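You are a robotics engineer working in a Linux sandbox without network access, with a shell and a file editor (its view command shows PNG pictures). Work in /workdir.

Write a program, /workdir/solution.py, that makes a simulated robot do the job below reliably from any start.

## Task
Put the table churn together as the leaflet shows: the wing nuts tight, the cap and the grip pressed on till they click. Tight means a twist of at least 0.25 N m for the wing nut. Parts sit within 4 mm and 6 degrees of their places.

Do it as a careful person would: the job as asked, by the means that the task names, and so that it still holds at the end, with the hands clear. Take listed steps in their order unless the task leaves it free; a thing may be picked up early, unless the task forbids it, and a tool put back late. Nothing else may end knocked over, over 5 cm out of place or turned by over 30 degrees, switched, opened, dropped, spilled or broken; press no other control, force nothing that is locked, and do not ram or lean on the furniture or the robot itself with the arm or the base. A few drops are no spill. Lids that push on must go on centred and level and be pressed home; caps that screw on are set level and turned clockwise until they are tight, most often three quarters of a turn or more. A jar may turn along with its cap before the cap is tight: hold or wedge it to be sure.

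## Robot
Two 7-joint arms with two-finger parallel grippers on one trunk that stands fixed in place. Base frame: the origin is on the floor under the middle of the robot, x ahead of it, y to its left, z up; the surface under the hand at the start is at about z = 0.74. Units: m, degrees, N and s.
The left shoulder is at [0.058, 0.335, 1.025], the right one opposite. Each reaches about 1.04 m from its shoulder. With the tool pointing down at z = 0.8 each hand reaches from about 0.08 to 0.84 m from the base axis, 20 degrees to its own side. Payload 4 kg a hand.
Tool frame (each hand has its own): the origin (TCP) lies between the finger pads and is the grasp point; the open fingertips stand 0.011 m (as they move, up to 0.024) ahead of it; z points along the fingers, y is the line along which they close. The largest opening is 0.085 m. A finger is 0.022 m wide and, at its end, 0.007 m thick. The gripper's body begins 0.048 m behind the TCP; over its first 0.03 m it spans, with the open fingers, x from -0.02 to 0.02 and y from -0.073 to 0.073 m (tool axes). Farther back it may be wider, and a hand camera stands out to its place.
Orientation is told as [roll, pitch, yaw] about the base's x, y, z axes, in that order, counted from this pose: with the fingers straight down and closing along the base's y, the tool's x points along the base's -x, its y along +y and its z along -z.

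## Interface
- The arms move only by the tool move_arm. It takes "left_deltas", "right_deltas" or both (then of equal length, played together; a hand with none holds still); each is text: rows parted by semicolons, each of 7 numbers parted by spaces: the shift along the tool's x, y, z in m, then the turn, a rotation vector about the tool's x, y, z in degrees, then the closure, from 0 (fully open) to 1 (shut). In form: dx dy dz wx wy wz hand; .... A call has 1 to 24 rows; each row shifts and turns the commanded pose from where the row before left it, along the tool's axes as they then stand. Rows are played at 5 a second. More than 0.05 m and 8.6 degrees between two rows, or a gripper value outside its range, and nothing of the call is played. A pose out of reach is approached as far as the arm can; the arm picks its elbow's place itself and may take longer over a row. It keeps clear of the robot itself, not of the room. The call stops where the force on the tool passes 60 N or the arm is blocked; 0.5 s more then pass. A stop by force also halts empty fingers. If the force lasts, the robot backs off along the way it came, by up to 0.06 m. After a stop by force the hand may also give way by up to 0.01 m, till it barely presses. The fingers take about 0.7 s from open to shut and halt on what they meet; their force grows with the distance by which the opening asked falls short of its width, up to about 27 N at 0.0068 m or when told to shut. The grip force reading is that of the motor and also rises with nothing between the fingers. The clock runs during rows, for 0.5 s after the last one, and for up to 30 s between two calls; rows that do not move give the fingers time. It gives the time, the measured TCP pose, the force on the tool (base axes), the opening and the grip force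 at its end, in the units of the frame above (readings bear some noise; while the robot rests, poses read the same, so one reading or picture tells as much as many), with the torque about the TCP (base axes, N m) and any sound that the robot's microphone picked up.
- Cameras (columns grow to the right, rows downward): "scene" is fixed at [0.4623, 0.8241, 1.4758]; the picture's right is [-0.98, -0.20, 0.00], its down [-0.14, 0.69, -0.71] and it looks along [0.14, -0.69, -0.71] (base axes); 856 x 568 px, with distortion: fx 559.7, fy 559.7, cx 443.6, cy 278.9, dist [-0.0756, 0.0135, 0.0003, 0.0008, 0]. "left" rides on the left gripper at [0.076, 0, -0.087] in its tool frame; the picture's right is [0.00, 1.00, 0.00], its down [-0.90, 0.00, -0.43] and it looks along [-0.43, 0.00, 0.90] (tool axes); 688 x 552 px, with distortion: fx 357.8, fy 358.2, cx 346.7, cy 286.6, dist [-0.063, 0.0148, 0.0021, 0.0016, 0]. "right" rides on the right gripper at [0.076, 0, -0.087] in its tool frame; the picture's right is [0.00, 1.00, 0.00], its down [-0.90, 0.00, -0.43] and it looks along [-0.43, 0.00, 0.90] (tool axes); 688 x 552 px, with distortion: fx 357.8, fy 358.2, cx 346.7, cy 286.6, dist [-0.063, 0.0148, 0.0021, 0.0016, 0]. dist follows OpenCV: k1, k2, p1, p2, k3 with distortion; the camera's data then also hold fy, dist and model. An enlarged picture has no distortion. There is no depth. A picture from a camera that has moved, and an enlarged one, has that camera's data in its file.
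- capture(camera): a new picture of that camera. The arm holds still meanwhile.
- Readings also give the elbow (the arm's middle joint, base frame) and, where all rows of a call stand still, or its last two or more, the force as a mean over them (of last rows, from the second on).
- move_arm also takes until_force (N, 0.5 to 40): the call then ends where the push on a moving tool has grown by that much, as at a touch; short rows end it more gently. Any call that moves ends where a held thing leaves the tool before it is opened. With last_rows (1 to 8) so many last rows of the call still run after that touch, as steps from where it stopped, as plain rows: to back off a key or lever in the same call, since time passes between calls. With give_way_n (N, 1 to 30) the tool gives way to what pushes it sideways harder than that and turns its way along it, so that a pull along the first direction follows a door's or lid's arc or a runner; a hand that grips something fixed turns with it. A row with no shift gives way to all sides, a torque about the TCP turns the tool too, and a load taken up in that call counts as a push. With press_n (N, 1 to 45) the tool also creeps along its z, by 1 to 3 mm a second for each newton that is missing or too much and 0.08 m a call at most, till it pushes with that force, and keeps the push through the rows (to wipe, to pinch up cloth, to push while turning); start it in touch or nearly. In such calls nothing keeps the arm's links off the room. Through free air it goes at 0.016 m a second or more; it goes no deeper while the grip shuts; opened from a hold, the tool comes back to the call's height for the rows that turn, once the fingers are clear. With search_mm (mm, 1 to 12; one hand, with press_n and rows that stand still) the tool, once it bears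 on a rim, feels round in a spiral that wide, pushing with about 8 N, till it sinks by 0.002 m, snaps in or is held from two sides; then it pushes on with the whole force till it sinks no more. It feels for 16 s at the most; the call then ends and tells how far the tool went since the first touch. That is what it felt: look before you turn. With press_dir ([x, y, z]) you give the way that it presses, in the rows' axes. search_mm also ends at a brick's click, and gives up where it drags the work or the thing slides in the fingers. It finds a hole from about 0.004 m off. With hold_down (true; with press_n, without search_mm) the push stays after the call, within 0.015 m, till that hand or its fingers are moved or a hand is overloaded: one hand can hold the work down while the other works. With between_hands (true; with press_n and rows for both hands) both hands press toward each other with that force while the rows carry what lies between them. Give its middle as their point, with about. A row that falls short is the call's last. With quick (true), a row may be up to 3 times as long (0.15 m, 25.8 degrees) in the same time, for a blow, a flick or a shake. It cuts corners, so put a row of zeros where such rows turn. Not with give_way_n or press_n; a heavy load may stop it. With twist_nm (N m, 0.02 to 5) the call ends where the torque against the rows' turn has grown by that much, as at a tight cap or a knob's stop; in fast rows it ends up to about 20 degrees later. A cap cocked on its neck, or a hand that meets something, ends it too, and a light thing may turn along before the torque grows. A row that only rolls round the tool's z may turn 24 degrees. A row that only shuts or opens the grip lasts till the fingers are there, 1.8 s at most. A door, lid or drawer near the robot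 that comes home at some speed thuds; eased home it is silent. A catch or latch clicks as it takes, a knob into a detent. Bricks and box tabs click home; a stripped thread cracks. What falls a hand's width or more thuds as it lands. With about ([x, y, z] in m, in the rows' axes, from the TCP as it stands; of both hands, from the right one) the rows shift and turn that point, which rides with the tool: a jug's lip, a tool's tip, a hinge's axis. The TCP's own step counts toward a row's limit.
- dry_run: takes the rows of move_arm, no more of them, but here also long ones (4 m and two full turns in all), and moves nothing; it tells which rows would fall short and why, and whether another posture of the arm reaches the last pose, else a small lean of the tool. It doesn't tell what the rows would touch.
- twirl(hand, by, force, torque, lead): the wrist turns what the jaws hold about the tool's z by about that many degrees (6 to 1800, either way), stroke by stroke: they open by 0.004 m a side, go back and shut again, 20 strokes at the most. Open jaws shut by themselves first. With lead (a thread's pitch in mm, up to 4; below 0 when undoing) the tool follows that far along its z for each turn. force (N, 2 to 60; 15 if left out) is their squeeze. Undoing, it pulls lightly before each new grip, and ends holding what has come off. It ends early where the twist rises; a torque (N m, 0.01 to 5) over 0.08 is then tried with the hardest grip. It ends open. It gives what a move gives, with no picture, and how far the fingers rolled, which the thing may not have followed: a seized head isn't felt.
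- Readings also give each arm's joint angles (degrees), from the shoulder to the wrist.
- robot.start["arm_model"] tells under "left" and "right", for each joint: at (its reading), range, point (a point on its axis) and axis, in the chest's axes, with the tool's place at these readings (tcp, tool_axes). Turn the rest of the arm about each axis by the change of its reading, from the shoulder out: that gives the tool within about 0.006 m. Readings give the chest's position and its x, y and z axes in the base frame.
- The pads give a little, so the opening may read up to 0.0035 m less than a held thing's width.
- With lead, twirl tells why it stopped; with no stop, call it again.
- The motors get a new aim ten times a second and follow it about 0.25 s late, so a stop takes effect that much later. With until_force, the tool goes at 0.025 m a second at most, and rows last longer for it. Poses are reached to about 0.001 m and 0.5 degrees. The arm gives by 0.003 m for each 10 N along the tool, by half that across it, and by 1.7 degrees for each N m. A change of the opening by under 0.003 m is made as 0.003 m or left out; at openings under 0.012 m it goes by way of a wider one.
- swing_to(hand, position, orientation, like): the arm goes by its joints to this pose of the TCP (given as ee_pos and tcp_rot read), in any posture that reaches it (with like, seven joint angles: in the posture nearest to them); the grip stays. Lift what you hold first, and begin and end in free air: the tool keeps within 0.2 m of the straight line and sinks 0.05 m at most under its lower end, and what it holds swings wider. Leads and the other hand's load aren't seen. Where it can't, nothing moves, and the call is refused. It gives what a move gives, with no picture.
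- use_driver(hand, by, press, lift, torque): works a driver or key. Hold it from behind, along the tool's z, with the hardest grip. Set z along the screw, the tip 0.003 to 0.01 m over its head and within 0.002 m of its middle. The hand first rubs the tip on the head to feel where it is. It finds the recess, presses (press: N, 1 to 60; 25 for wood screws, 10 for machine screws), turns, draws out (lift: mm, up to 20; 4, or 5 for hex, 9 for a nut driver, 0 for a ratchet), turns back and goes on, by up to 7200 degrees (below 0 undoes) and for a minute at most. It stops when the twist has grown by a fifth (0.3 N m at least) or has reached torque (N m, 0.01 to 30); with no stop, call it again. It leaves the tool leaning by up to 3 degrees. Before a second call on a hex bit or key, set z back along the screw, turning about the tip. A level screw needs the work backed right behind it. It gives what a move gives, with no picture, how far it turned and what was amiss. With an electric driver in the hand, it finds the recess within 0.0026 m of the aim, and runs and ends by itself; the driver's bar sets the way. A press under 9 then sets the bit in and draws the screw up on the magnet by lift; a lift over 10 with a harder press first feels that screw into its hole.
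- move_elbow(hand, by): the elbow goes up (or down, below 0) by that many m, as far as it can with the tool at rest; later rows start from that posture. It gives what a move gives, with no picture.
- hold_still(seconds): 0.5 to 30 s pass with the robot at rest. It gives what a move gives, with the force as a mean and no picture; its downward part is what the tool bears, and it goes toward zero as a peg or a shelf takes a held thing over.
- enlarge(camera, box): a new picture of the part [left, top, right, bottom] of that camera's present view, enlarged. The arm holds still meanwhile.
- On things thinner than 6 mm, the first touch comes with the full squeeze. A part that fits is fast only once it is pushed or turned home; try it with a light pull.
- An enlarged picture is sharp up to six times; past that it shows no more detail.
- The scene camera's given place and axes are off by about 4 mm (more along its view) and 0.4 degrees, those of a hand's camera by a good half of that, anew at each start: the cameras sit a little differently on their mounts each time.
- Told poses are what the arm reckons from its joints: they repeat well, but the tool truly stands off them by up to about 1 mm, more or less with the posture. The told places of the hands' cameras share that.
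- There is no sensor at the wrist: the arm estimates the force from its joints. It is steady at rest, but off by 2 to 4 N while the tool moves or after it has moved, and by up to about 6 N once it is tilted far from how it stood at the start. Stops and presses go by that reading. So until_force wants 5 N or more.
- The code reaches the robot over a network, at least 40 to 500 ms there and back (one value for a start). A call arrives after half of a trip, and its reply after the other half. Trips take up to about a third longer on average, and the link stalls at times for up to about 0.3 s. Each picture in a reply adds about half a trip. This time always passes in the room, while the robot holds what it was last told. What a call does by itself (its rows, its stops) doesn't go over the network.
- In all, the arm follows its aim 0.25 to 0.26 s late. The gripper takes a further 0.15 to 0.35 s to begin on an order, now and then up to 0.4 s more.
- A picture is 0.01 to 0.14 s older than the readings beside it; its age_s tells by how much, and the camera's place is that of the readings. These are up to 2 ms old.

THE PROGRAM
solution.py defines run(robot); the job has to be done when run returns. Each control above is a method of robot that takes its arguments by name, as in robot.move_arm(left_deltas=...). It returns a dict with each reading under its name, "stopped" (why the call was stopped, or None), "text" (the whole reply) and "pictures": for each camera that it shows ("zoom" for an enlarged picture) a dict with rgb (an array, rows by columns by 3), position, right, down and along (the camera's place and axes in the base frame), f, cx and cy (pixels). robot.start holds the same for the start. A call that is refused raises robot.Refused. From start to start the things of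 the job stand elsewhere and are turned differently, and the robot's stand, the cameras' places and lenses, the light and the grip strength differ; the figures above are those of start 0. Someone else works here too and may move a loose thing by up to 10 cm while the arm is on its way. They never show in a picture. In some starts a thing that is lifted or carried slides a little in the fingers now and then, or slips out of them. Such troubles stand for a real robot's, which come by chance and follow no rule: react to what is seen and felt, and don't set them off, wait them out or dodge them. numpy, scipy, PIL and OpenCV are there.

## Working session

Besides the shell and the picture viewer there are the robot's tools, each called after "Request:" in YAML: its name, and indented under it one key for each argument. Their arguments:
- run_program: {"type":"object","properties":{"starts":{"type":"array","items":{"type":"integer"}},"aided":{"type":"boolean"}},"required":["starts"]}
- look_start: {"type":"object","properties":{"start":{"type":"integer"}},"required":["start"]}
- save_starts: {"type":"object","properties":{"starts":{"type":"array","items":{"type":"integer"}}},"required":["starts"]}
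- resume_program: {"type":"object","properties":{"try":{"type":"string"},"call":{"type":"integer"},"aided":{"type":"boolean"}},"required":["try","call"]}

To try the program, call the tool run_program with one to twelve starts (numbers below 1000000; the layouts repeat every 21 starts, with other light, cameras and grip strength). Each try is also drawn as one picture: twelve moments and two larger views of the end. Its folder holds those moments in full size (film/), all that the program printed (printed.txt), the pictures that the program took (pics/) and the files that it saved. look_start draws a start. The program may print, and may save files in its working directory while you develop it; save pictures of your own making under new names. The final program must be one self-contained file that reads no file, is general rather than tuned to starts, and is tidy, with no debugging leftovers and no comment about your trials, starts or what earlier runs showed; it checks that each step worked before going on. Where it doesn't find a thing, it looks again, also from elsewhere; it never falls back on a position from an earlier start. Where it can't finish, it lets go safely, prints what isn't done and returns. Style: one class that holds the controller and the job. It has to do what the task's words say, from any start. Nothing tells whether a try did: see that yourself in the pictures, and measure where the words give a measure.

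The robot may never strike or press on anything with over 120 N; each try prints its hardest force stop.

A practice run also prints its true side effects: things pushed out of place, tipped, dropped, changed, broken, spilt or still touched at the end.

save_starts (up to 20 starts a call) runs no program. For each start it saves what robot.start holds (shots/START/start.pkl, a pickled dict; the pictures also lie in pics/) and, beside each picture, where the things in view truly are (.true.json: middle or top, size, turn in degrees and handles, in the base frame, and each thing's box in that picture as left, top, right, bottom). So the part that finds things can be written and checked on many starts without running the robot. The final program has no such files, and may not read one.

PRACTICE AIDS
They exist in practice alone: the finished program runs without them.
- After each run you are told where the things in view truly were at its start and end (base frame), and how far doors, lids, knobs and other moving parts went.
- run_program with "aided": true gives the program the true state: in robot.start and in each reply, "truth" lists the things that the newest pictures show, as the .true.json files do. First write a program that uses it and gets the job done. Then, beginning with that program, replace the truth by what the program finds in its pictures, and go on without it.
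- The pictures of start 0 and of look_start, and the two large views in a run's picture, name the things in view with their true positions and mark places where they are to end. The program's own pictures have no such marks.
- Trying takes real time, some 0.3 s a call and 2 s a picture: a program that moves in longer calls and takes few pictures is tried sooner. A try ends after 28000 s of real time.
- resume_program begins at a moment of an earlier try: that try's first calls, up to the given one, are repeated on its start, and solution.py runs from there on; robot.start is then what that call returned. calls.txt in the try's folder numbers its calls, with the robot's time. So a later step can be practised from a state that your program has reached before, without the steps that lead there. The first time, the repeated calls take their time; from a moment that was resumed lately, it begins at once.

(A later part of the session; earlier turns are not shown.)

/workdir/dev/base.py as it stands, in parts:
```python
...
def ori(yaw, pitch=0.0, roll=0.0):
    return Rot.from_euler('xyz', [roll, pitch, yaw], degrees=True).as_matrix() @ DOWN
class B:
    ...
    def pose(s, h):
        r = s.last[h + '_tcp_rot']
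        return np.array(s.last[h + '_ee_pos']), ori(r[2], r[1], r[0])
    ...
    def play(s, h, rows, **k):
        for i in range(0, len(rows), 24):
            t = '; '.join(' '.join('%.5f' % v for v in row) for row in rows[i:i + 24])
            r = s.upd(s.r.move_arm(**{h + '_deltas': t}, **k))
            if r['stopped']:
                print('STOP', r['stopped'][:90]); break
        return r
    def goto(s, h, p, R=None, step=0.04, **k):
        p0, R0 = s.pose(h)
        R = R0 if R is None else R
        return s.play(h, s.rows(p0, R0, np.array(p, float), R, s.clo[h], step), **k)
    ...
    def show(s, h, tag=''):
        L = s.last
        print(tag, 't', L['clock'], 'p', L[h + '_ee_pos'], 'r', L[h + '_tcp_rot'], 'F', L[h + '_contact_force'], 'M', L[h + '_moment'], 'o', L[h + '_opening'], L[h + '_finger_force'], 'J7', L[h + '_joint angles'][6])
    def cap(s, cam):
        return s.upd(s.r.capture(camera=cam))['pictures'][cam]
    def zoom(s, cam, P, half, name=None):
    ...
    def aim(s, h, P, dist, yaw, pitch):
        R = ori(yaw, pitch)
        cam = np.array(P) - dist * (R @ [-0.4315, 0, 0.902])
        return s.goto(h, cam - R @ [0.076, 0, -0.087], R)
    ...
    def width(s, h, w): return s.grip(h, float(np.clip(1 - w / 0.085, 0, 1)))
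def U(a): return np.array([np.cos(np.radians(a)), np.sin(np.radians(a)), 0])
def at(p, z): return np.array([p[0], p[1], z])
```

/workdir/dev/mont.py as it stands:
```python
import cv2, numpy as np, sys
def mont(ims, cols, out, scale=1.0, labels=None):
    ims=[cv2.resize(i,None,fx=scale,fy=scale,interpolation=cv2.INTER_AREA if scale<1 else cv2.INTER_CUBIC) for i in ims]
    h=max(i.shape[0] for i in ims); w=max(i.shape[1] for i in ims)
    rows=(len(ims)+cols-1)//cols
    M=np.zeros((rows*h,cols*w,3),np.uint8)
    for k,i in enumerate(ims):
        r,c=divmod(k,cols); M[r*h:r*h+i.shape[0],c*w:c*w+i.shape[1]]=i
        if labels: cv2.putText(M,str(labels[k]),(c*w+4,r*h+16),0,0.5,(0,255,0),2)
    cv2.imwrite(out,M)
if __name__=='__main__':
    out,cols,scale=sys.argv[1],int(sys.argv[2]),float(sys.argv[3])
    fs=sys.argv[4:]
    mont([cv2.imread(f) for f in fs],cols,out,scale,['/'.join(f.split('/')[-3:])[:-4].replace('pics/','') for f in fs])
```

View /workdir/view/a.png

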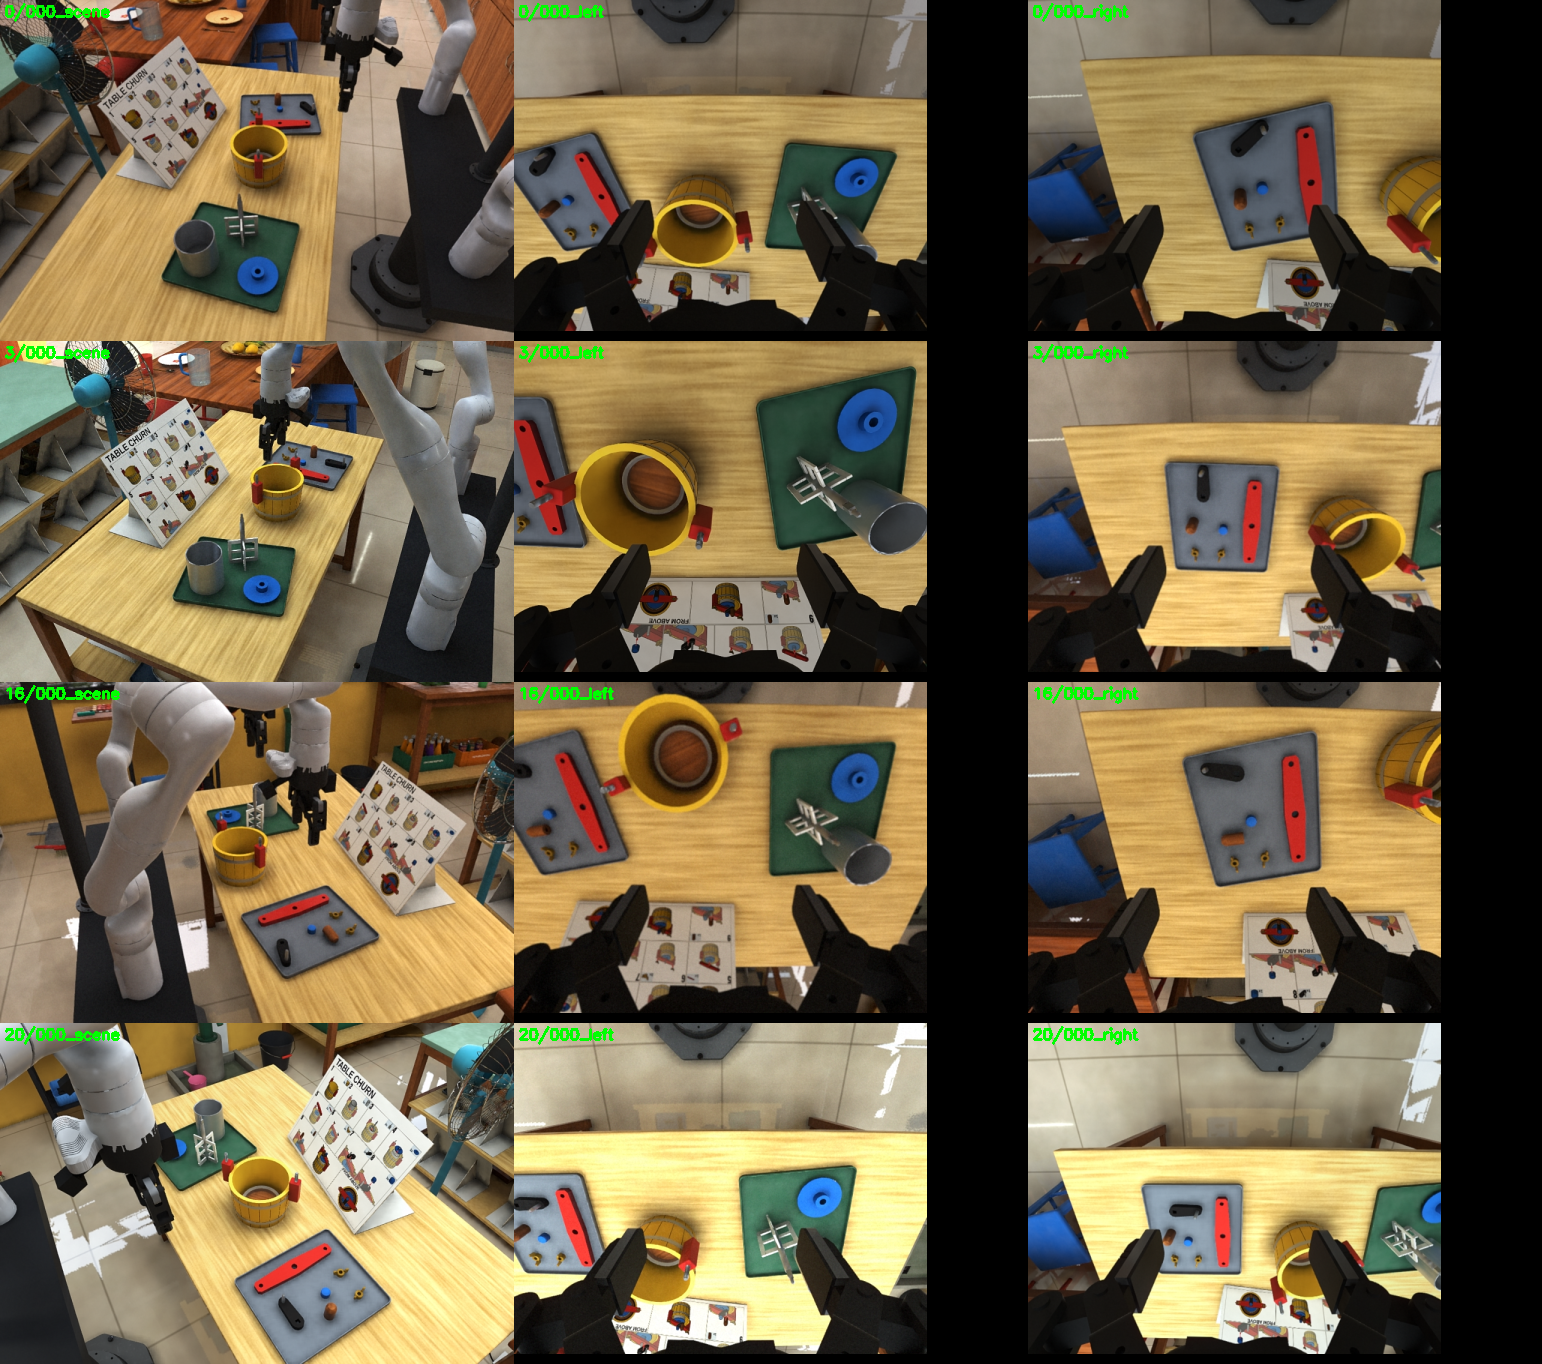

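```bash
cd /workdir; ls runs/005_start8 runs/005_start8/pics runs/009_start8 runs/014_start8 runs/016_start8; cd runs/005_start8; python3 ../../dev/mont.py ../../view/a.png 4 0.66 tub_in.png can_in.png da_side.png da_tip.png da_foot.png lid_side.png crank_a.png crank_b.png nut_a.png nut_b.png cap_b.png grip_b.png
```

```text
runs/005_start8:
calls.txt
can_in.pkl
can_in.png
can_in2.pkl
can_in2.png
cap_a.pkl
cap_a.png
cap_b.pkl
cap_b.png
crank_a.pkl
crank_a.png
crank_b.pkl
crank_b.png
da_foot.pkl
da_foot.png
da_side.pkl
da_side.png
da_tip.pkl
da_tip.png
da_top.pkl
da_top.png
film
film.png
grip_a.pkl
grip_a.png
grip_b.pkl
grip_b.png
lid_side.pkl
lid_side.png
nut_a.pkl
nut_a.png
nut_b.pkl
nut_b.png
pics
printed.txt
solution.py
tub_in.pkl
tub_in.png
tub_in2.pkl
tub_in2.png

runs/005_start8/pics:
000_left.json
000_left.png
000_right.json
000_right.png
000_scene.json
000_scene.png
002_zoom.json
002_zoom.png
004_zoom.json
004_zoom.png
007_zoom.json
007_zoom.png
009_zoom.json
009_zoom.png
011_zoom.json
011_zoom.png
014_zoom.json
014_zoom.png
015_zoom.json
015_zoom.png
016_zoom.json
016_zoom.png
018_zoom.json
018_zoom.png
020_zoom.json
020_zoom.png
023_zoom.json
023_zoom.png
025_zoom.json
025_zoom.png
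027_zoom.json
027_zoom.png
029_zoom.json
029_zoom.png
030_zoom.json
030_zoom.png
031_zoom.json
031_zoom.png
032_zoom.json
032_zoom.png
034_right.json
034_right.png

runs/009_start8:
calls.txt
film
film.png
nut_held.pkl
nut_held.png
nut_on.pkl
nut_on.png
nut_over.pkl
nut_over.png
pics
printed.txt
solution.py

runs/014_start8:
calls.txt
cap_held.pkl
cap_held.png
cap_on.pkl
cap_on.png
crank_held.pkl
crank_held.png
crank_on.pkl
crank_on.png
crank_over.pkl
crank_over.png
film
film.png
grip.pkl
grip.png
pics
printed.txt
solution.py

runs/016_start8:
calls.txt
done.pkl
done.png
film
film.png
grip_held.pkl
grip_held.png
grip_over.pkl
grip_over.png
pics
printed.txt
solution.py
stand.png
```

View /workdir/view/a.png

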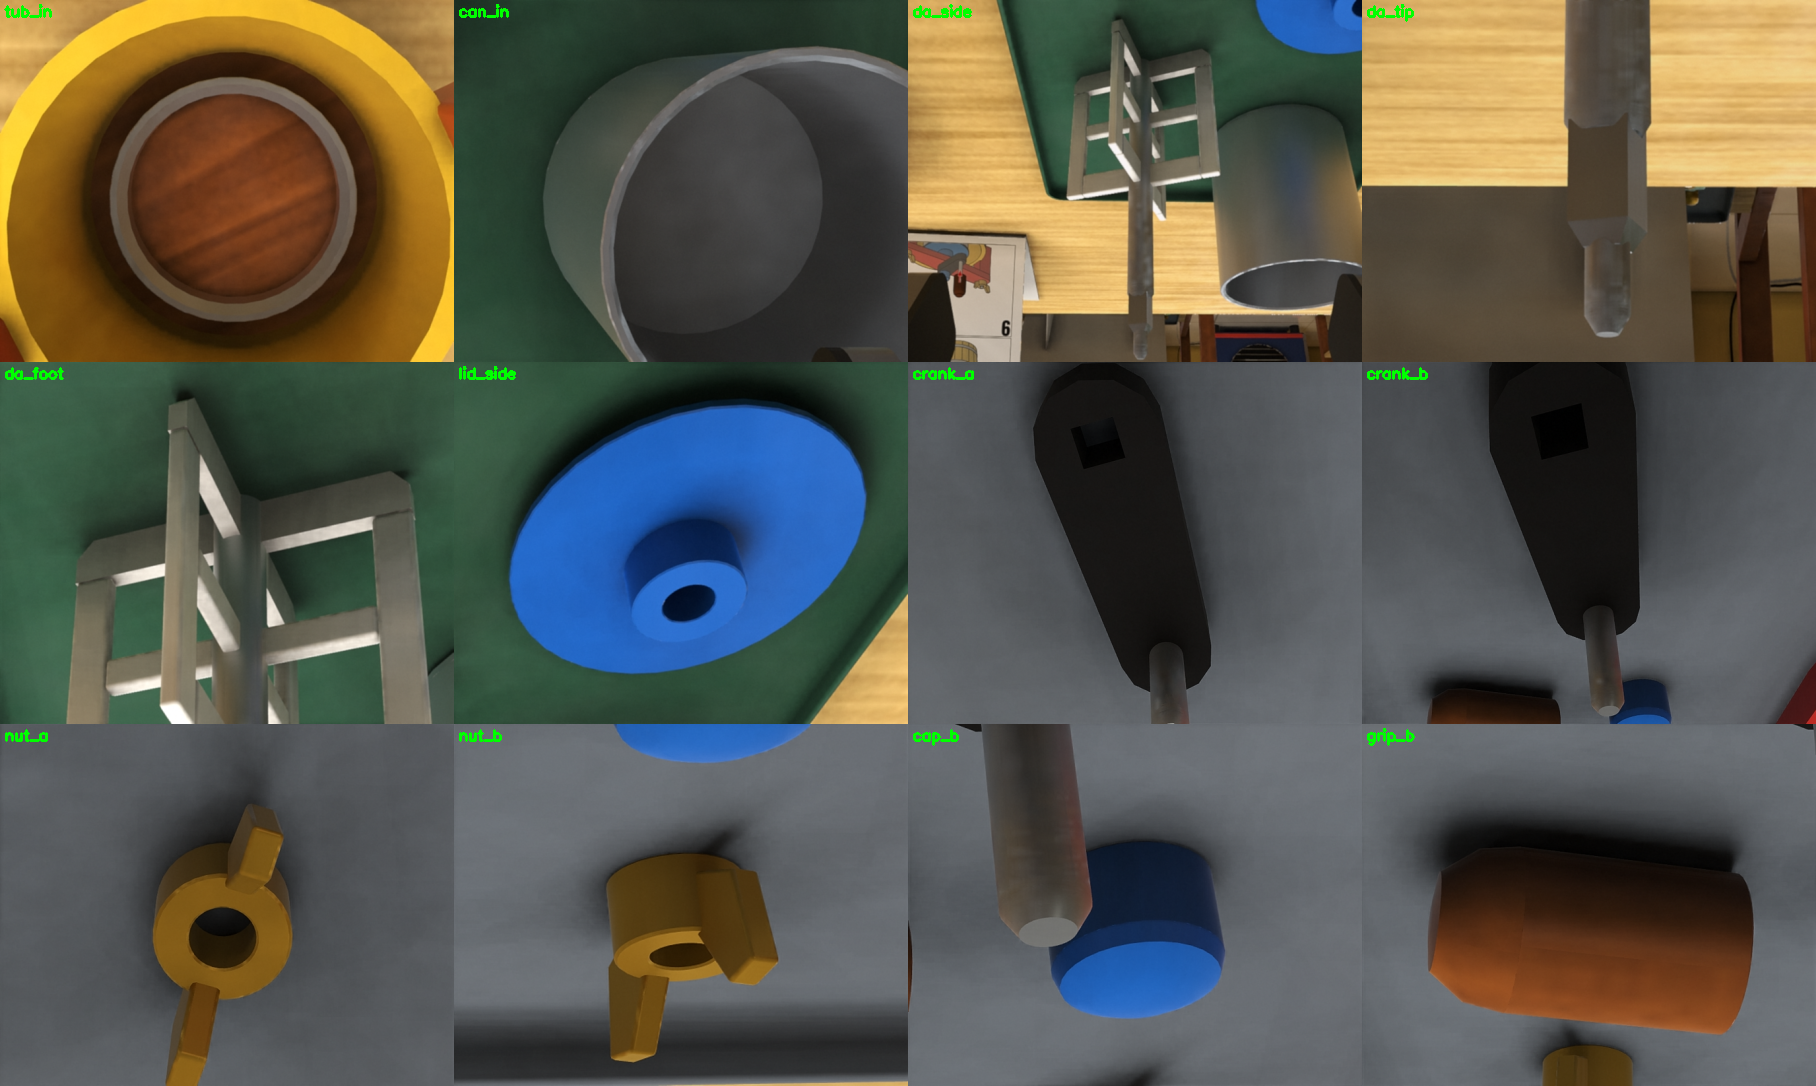

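```bash
cd /workdir; cat > dev/lay.py <<'E'
import json,glob,numpy as np
def truth(s):
    T={}
    for c in ('scene','left','right'):
        seen={}
        for t in json.load(open(f'shots/{s}/pics/000_{c}.true.json'))['things']:
            k=(t['name'],tuple(t['centre'])); T[k]=t
    return list(T.values())
if __name__=='__main__':
    sizes={}
    for s in range(21):
        T=truth(s); o=[]
        for n in ('churn tub','cream can','dasher','can lid','red bridge','black crank','shaft cap','wooden grip','wing nut'):
            for t in T:
                if t['name']==n:
                    o.append('%s %.2f %.2f'%(n.split()[-1][:3],*t['centre'][:2])+(' %d'%t['yaw'] if n in('churn tub',) else '')+('L' if t['tilt']>40 else '')); sizes.setdefault(n,set()).add(tuple(t['size']))
        print(s,' | '.join(o))
    print(sizes, {t['name'] for s in range(21) for t in truth(s)})
E
python3 dev/lay.py
```

```text
0 tub 0.63 0.13 102 | can 0.70 0.45 | das 0.62 0.36 | lid 0.56 0.47 | bri 0.60 -0.10 | cra 0.52 -0.21 | cap 0.62 -0.19 | gri 0.64 -0.23 | nut 0.70 -0.15 | nut 0.72 -0.21
1 tub 0.56 0.10 -174 | can 0.61 0.42 | das 0.55 0.32 | lid 0.47 0.41 | bri 0.54 -0.15 | cra 0.46 -0.29 | cap 0.50 -0.21 | gri 0.55 -0.29 | nut 0.63 -0.21 | nut 0.63 -0.28
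2 tub 0.57 0.10 -152 | can 0.65 0.42 | das 0.54 0.35 | lid 0.51 0.47 | bri 0.57 -0.09 | cra 0.49 -0.18 | cap 0.57 -0.16 | gri 0.55 -0.22L | nut 0.66 -0.16 | nut 0.65 -0.23
3 tub 0.56 0.02 74 | can 0.60 0.39 | das 0.55 0.28 | lid 0.46 0.36 | bri 0.56 -0.20 | cra 0.46 -0.30 | cap 0.57 -0.26 | gri 0.56 -0.33 | nut 0.64 -0.27 | nut 0.64 -0.33
4 tub 0.42 -0.06 -45 | can 0.61 0.26 | das 0.54 0.16 | lid 0.48 0.28 | bri 0.59 -0.31 | cra 0.48 -0.36 | cap 0.55 -0.40 | gri 0.56 -0.44 | nut 0.66 -0.40 | nut 0.64 -0.46
5 tub 0.64 0.02 30 | can 0.66 0.37 | das 0.60 0.27 | lid 0.52 0.36 | bri 0.62 -0.20 | cra 0.55 -0.31 | cap 0.63 -0.27 | gri 0.63 -0.33L | nut 0.72 -0.25 | nut 0.73 -0.32
6 tub 0.60 -0.03 -150 | can 0.65 0.33 | das 0.58 0.24 | lid 0.51 0.33 | bri 0.55 -0.28 | cra 0.47 -0.37 | cap 0.56 -0.34 | gri 0.53 -0.39L | nut 0.64 -0.34 | nut 0.64 -0.41
7 tub 0.67 0.07 -72 | can 0.70 0.42 | das 0.63 0.33 | lid 0.56 0.42 | bri 0.66 -0.16 | cra 0.54 -0.29 | cap 0.62 -0.29 | gri 0.57 -0.21L | nut 0.74 -0.24 | nut 0.74 -0.30
8 tub 0.60 0.13 116 | can 0.62 0.47 | das 0.55 0.37 | lid 0.48 0.47 | bri 0.53 -0.10 | cra 0.46 -0.22 | cap 0.55 -0.18 | gri 0.55 -0.24L | nut 0.62 -0.17 | nut 0.62 -0.24
9 tub 0.67 -0.03 162 | can 0.74 0.29 | das 0.64 0.21 | lid 0.60 0.33 | bri 0.66 -0.27 | cra 0.54 -0.39 | cap 0.66 -0.36 | gri 0.62 -0.39L | nut 0.74 -0.34 | nut 0.74 -0.41
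10 tub 0.62 0.04 109 | can 0.70 0.39 | das 0.63 0.29 | lid 0.55 0.38 | bri 0.64 -0.19 | cra 0.55 -0.33 | cap 0.63 -0.28 | gri 0.61 -0.32L | nut 0.72 -0.26 | nut 0.72 -0.33
11 tub 0.61 0.06 66 | can 0.63 0.40 | das 0.54 0.32 | lid 0.48 0.42 | bri 0.58 -0.17 | cra 0.46 -0.29 | cap 0.57 -0.24 | gri 0.59 -0.29L | nut 0.66 -0.25 | nut 0.65 -0.32
12 tub 0.65 -0.08 5 | can 0.62 0.29 | das 0.57 0.18 | lid 0.47 0.27 | bri 0.59 -0.29 | cra 0.50 -0.38 | cap 0.57 -0.36 | gri 0.56 -0.42 | nut 0.66 -0.38 | nut 0.64 -0.45
13 tub 0.62 0.02 39 | can 0.59 0.38 | das 0.52 0.28 | lid 0.45 0.37 | bri 0.55 -0.21 | cra 0.46 -0.32 | cap 0.55 -0.28 | gri 0.56 -0.34 | nut 0.64 -0.27 | nut 0.64 -0.34
14 tub 0.63 0.05 73 | can 0.62 0.40 | das 0.55 0.30 | lid 0.48 0.42 | bri 0.53 -0.16 | cra 0.44 -0.25 | cap 0.50 -0.24 | gri 0.55 -0.24L | nut 0.61 -0.24 | nut 0.60 -0.31
15 tub 0.58 0.07 -112 | can 0.64 0.39 | das 0.55 0.32 | lid 0.50 0.42 | bri 0.55 -0.16 | cra 0.45 -0.24 | cap 0.55 -0.24 | gri 0.53 -0.29 | nut 0.62 -0.23 | nut 0.61 -0.30
16 tub 0.38 0.02 -67 | can 0.56 0.36 | das 0.50 0.26 | lid 0.42 0.35 | bri 0.47 -0.20 | cra 0.39 -0.34 | cap 0.49 -0.29 | gri 0.53 -0.33L | nut 0.57 -0.26 | nut 0.58 -0.32
17 tub 0.55 -0.07 90 | can 0.57 0.30 | das 0.52 0.19 | lid 0.43 0.27 | bri 0.53 -0.30 | cra 0.46 -0.36 | cap 0.48 -0.43 | gri 0.53 -0.43 | nut 0.61 -0.37 | nut 0.61 -0.44
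18 tub 0.64 0.10 13 | can 0.67 0.46 | das 0.59 0.37 | lid 0.53 0.47 | bri 0.65 -0.12 | cra 0.53 -0.24 | cap 0.60 -0.17 | gri 0.59 -0.24L | nut 0.72 -0.21 | nut 0.70 -0.27
19 tub 0.58 -0.07 -161 | can 0.61 0.35 | das 0.57 0.24 | lid 0.48 0.31 | bri 0.56 -0.26 | cra 0.48 -0.37 | cap 0.58 -0.33 | gri 0.44 -0.35L | nut 0.64 -0.33 | nut 0.64 -0.40
20 tub 0.70 -0.04 126 | can 0.72 0.31 | das 0.66 0.21 | lid 0.58 0.30 | bri 0.66 -0.25 | cra 0.59 -0.34 | cap 0.68 -0.34 | gri 0.66 -0.39 | nut 0.74 -0.32 | nut 0.74 -0.39
{'churn tub': {(0.208, 0.162, 0.17)}, 'cream can': {(0.09, 0.09, 0.105)}, 'dasher': {(0.08, 0.08, 0.164)}, 'can lid': {(0.094, 0.094, 0.027)}, 'red bridge': {(0.212, 0.04, 0.014)}, 'black crank': {(0.08, 0.028, 0.045)}, 'shaft cap': {(0.022, 0.022, 0.017)}, 'wooden grip': {(0.025, 0.025, 0.046)}, 'wing nut': {(0.038, 0.018, 0.02)}} {'black crank', 'can lid', 'dasher', 'churn tub', 'cream can', 'wooden grip', 'leaflet', 'crank tray', 'red bridge', 'cream can tray', 'wing nut', 'shaft cap'}
```

```bash
cd /workdir; cat > dev/e8.py <<'E'
def run(robot):
    b = B(robot)
    T = b.T(); T.update(b.T('left')); T.update(b.T('right'))
    data = []
    def Z(h, P, half, tag):
        try:
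            pic = b.zoom(h, P, half)
        except robot.Refused as e:
            print('refused', tag, e); return
        data.append(dict(tag=tag, hand=h, pic=pic, pose=b.pose(h), truth=T))
    def C(h, tag):
        data.append(dict(tag=tag, hand=h, pic=b.cap(h), pose=b.pose(h), truth=T, opening=b.last[h + '_opening']))
    def settle(h): b.play(h, [[0, 0, 0, 0, 0, 0, b.clo[h]]] * 2)
    c = {k: np.array(v['centre']) for k, v in T.items()}
    h = 'left'
    b.goto('right', [0.5, -0.35, 1.05])
    for yaw, pitch in ((0, 15), (60, 0), (120, 15), (180, 10), (240, 0), (290, 10)):
        p, R = b.pose(h); b.goto(h, at(p, 1.02), ori(yaw - 30)); 
        b.aim(h, at(c['churn tub'], 0.87), 0.3, yaw, pitch); settle(h); b.show(h)
        C(h, 'tub'); Z(h, at(c['churn tub'], 0.86), 0.14, 'tub')
        S = at(c['churn tub'], 0.89) + 0.092 * U(T['churn tub']['yaw'])
        Z(h, S, 0.04, 'tub')
        Z(h, 2 * at(c['churn tub'], 0.89) - S, 0.04, 'tub')
    for yaw, pitch in ((290, 0), (200, 10), (110, 0), (20, -20)):
        p, R = b.pose(h); b.goto(h, at(p, 1.0), ori(yaw + 45));
        b.aim(h, at(c['dasher'], 0.83), 0.3, yaw, pitch); settle(h); b.show(h)
        Z(h, c['dasher'], 0.1, 'dasher'); Z(h, at(c['dasher'], 0.893), 0.03, 'dasher')
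    for n, half in (('cream can', 0.09), ('can lid', 0.07)):
        for yaw, pitch in ((20, 0), (110, 15), (200, 0), (290, -10))[::1 if n == 'cream can' else -1]:
            b.aim(h, c[n], 0.33, yaw, pitch); settle(h); b.show(h)
            Z(h, c[n], half, n)
    b.goto(h, [0.45, 0.55, 0.95], ori(0)); settle(h)
    for w in (0.085, 0.06, 0.04, 0.02, 0.0):
        b.width(h, w); settle(h); C(h, 'fingers')
    b.goto(h, [0.45, 0.4, 1.05], ori(0))
    h = 'right'
    for yaw, pitch in ((-5, -30), (-20, 10), (-110, 0), (-200, 10), (-270, -15)):
        for n, half in (('red bridge', 0.13), ('black crank', 0.06), ('shaft cap', 0.03), ('wooden grip', 0.04), ('wing nut', 0.03)):
            b.aim(h, c[n], 0.33 if n == 'red bridge' else 0.24, yaw, pitch); settle(h)
            Z(h, c[n], half, n)
        p, R = b.pose(h); b.goto(h, at(p, 0.98), ori(yaw - 30))
    pickle.dump(data, open('data.pkl', 'wb'))
E
cat dev/base.py dev/e8.py > solution.py
```

```text
(no output)
```

Request:
run_program:
  starts: [3]
  aided: true

```text
start 3: the program ran to its end; ended at 204 s after 188 calls; force stops 0; side effects: none; picture: runs/017_start3/film.png
truly, at the start (base frame, m): churn tub middle [0.565, 0.016, 0.825], turned 74.0 degrees; cream can middle [0.605, 0.39, 0.796], turned -77.0 degrees; dasher middle [0.553, 0.281, 0.826], turned -57.0 degrees; can lid middle [0.463, 0.361, 0.757], turned -77.0 degrees; red bridge middle [0.562, -0.195, 0.751], turned -2.0 degrees; black crank middle [0.463, -0.301, 0.766], turned 177.0 degrees; wing nut middle [0.644, -0.268, 0.754], turned -22.0 degrees; wing nut middle [0.642, -0.334, 0.754], turned 8.0 degrees; shaft cap middle [0.574, -0.261, 0.752], turned 26.0 degrees; wooden grip middle [0.557, -0.331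, 0.767], turned -92.0 degrees; cream can tray middle [0.547, 0.331, 0.747], turned -77.0 degrees; crank tray middle [0.559, -0.265, 0.747], turned -92.0 degrees; leaflet middle [0.884, 0.117, 0.873], turned -90.0 degrees
truly, at the end (base frame, m): churn tub middle [0.565, 0.016, 0.825], turned 74.0 degrees; cream can middle [0.605, 0.39, 0.796], turned -77.0 degrees; dasher middle [0.553, 0.281, 0.826], turned -57.0 degrees; can lid middle [0.463, 0.361, 0.757], turned -77.0 degrees; red bridge middle [0.562, -0.195, 0.751], turned -2.0 degrees; black crank middle [0.463, -0.301, 0.766], turned 177.0 degrees; wing nut middle [0.644, -0.268, 0.754], turned -22.0 degrees; wing nut middle [0.642, -0.334, 0.754], turned 8.0 degrees; shaft cap middle [0.574, -0.261, 0.752], turned 26.0 degrees; wooden grip middle [0.557, -0.331, 0.767], turned -92.0 degrees; crank tray middle [0.559, -0.265, 0.747], turned -92.0 degrees; cream can tray middle [0.547, 0.331, 0.747], turned -77.0 degrees
 t 7.1 p [0.5576, 0.0308, 1.056] r [-0.4, 13.0, -3.5] F [-1.1, -0.9, 1.2] M [0.22, -0.22, 0.02] o 0.0853 0.1 J7 147.8
 t 12.7 p [0.5381, -0.0307, 1.054] r [-0.1, 0.2, 59.8] F [-0.5, -1.7, -0.1] M [0.13, 0.02, -0.07] o 0.0853 0.0 J7 78.7
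 t 18.3 p [0.5674, 0.0126, 1.0607] r [-0.1, 15.1, 119.9] F [1.3, -2.9, -0.4] M [0.31, 0.24, 0.04] o 0.0853 0.0 J7 31.4
 t 23.8 p [0.5858, 0.0164, 1.06] r [0.0, 10.0, 180.0] F [0.5, -2.9, -0.7] M [0.37, 0.05, -0.03] o 0.0853 0.1 J7 -29.9
 t 29.2 p [0.5929, 0.0624, 1.053] r [-0.2, 0.2, -120.3] F [-0.9, -3.6, -0.8] M [0.57, -0.04, -0.03] o 0.0853 0.0 J7 -79.8
 t 34.5 p [0.5577, 0.0365, 1.06] r [-0.1, 9.7, -70.4] F [0.7, -1.0, -0.3] M [0.14, 0.14, -0.11] o 0.0853 0.1 J7 -132.1
 t 41.0 p [0.5344, 0.3308, 1.0147] r [-0.2, 0.2, -69.8] F [-1.0, -3.0, 1.7] M [0.47, -0.12, -0.17] o 0.0853 0.0 J7 -97.1
 t 46.6 p [0.573, 0.2878, 1.02] r [0.1, 9.9, -159.5] F [-1.5, -1.2, -1.9] M [0.2, -0.15, 0.06] o 0.0853 0.0 J7 -24.3
 t 52.2 p [0.5704, 0.2305, 1.0127] r [-0.2, 0.0, 109.9] F [-1.1, 0.0, -0.6] M [-0.01, 0.05, 0.0] o 0.0853 0.1 J7 56.1
 t 57.9 p [0.4465, 0.242, 0.9843] r [0.2, -20.2, 20.0] F [-0.1, -1.1, -0.6] M [0.15, 0.06, 0.0] o 0.0853 0.2 J7 118.6
 t 61.2 p [0.5421, 0.3676, 1.0059] r [-0.4, 0.1, 20.1] F [-1.3, -1.9, 2.9] M [0.28, -0.12, -0.05] o 0.0853 0.1 J7 152.7
 t 65.7 p [0.6089, 0.3809, 1.0169] r [-0.2, 14.8, 109.8] F [-1.9, -4.3, 1.7] M [0.7, -0.23, -0.01] o 0.0853 0.1 J7 81.8
 t 70.2 p [0.6676, 0.4122, 1.0066] r [0.0, -0.2, -159.9] F [-1.3, -3.6, 0.6] M [0.53, -0.19, 0.03] o 0.0853 0.1 J7 -7.9
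 t 74.8 p [0.5701, 0.4858, 0.9922] r [0.3, -10.0, -70.3] F [1.7, -3.1, 0.8] M [0.53, 0.3, -0.14] o 0.0853 0.1 J7 -72.1
 t 77.9 p [0.4277, 0.4564, 0.9537] r [-0.3, -10.2, -69.7] F [-0.9, -0.7, 0.7] M [0.17, 0.02, 0.02] o 0.0853 0.1 J7 -66.0
 t 82.6 p [0.5254, 0.3834, 0.967] r [-0.1, 0.0, -160.0] F [0.5, -3.0, 0.9] M [0.37, 0.21, 0.0] o 0.0853 0.0 J7 -8.8
 t 87.1 p [0.4663, 0.3518, 0.9776] r [0.0, 14.6, 110.2] F [1.7, -1.6, 2.9] M [0.29, 0.4, -0.11] o 0.0853 0.0 J7 88.5
 t 91.6 p [0.4006, 0.3382, 0.9677] r [-0.4, -0.2, 19.8] F [-0.4, -2.6, -0.1] M [0.39, 0.05, -0.14] o 0.0853 0.1 J7 155.3
```

```bash
cd /workdir
python3 - <<'E'
import pickle,sys
sys.path.insert(0,'dev')
from mont import mont
D=pickle.load(open('runs/017_start3/data.pkl','rb'))
print([(i,d['tag'][:8],int(d['pic']['f'])) for i,d in enumerate(D)])
idx=[0,1,2,3,5,6,7,9,10,11,14,15]
mont([D[i]['pic']['rgb'][...,::-1] for i in idx],4,'view/a.png',0.66,idx)
E
```

```text
[(0, 'tub', 357), (1, 'tub', 726), (2, 'tub', 2356), (3, 'tub', 2256), (4, 'tub', 357), (5, 'tub', 740), (6, 'tub', 2692), (7, 'tub', 2022), (8, 'tub', 357), (9, 'tub', 740), (10, 'tub', 2440), (11, 'tub', 2219), (12, 'tub', 357), (13, 'tub', 740), (14, 'tub', 2275), (15, 'tub', 2419), (16, 'tub', 357), (17, 'tub', 739), (18, 'tub', 2022), (19, 'tub', 2689), (20, 'tub', 357), (21, 'tub', 740), (22, 'tub', 2161), (23, 'tub', 2537), (24, 'dasher', 1030), (25, 'dasher', 2797), (26, 'dasher', 1024), (27, 'dasher', 2719), (28, 'dasher', 1024), (29, 'dasher', 2754), (30, 'dasher', 1024), (31, 'dasher', 2914), (32, 'cream ca', 1238), (33, 'cream ca', 1246), (34, 'cream ca', 1246), (35, 'cream ca', 1246), (36, 'can lid', 1598), (37, 'can lid', 1598), (38, 'can lid', 1598), (39, 'can lid', 1611), (40, 'fingers', 357), (41, 'fingers', 357), (42, 'fingers',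 357), (43, 'fingers', 357), (44, 'fingers', 357), (45, 'red brid', 853), (46, 'black cr', 1363), (47, 'shaft ca', 2728), (48, 'wooden g', 2058), (49, 'wing nut', 2758), (50, 'red brid', 857), (51, 'black cr', 1361), (52, 'shaft ca', 2758), (53, 'wooden g', 2058), (54, 'wing nut', 2719), (55, 'red brid', 857), (56, 'black cr', 1362), (57, 'shaft ca', 2719), (58, 'wooden g', 2037), (59, 'wing nut', 2719), (60, 'red brid', 853), (61, 'black cr', 1361), (62, 'shaft ca', 2719), (63, 'wooden g', 2058), (64, 'wing nut', 2758), (65, 'red brid', 853), (66, 'black cr', 1352), (67, 'shaft ca', 2758), (68, 'wooden g', 2037), (69, 'wing nut', 2719)]
```

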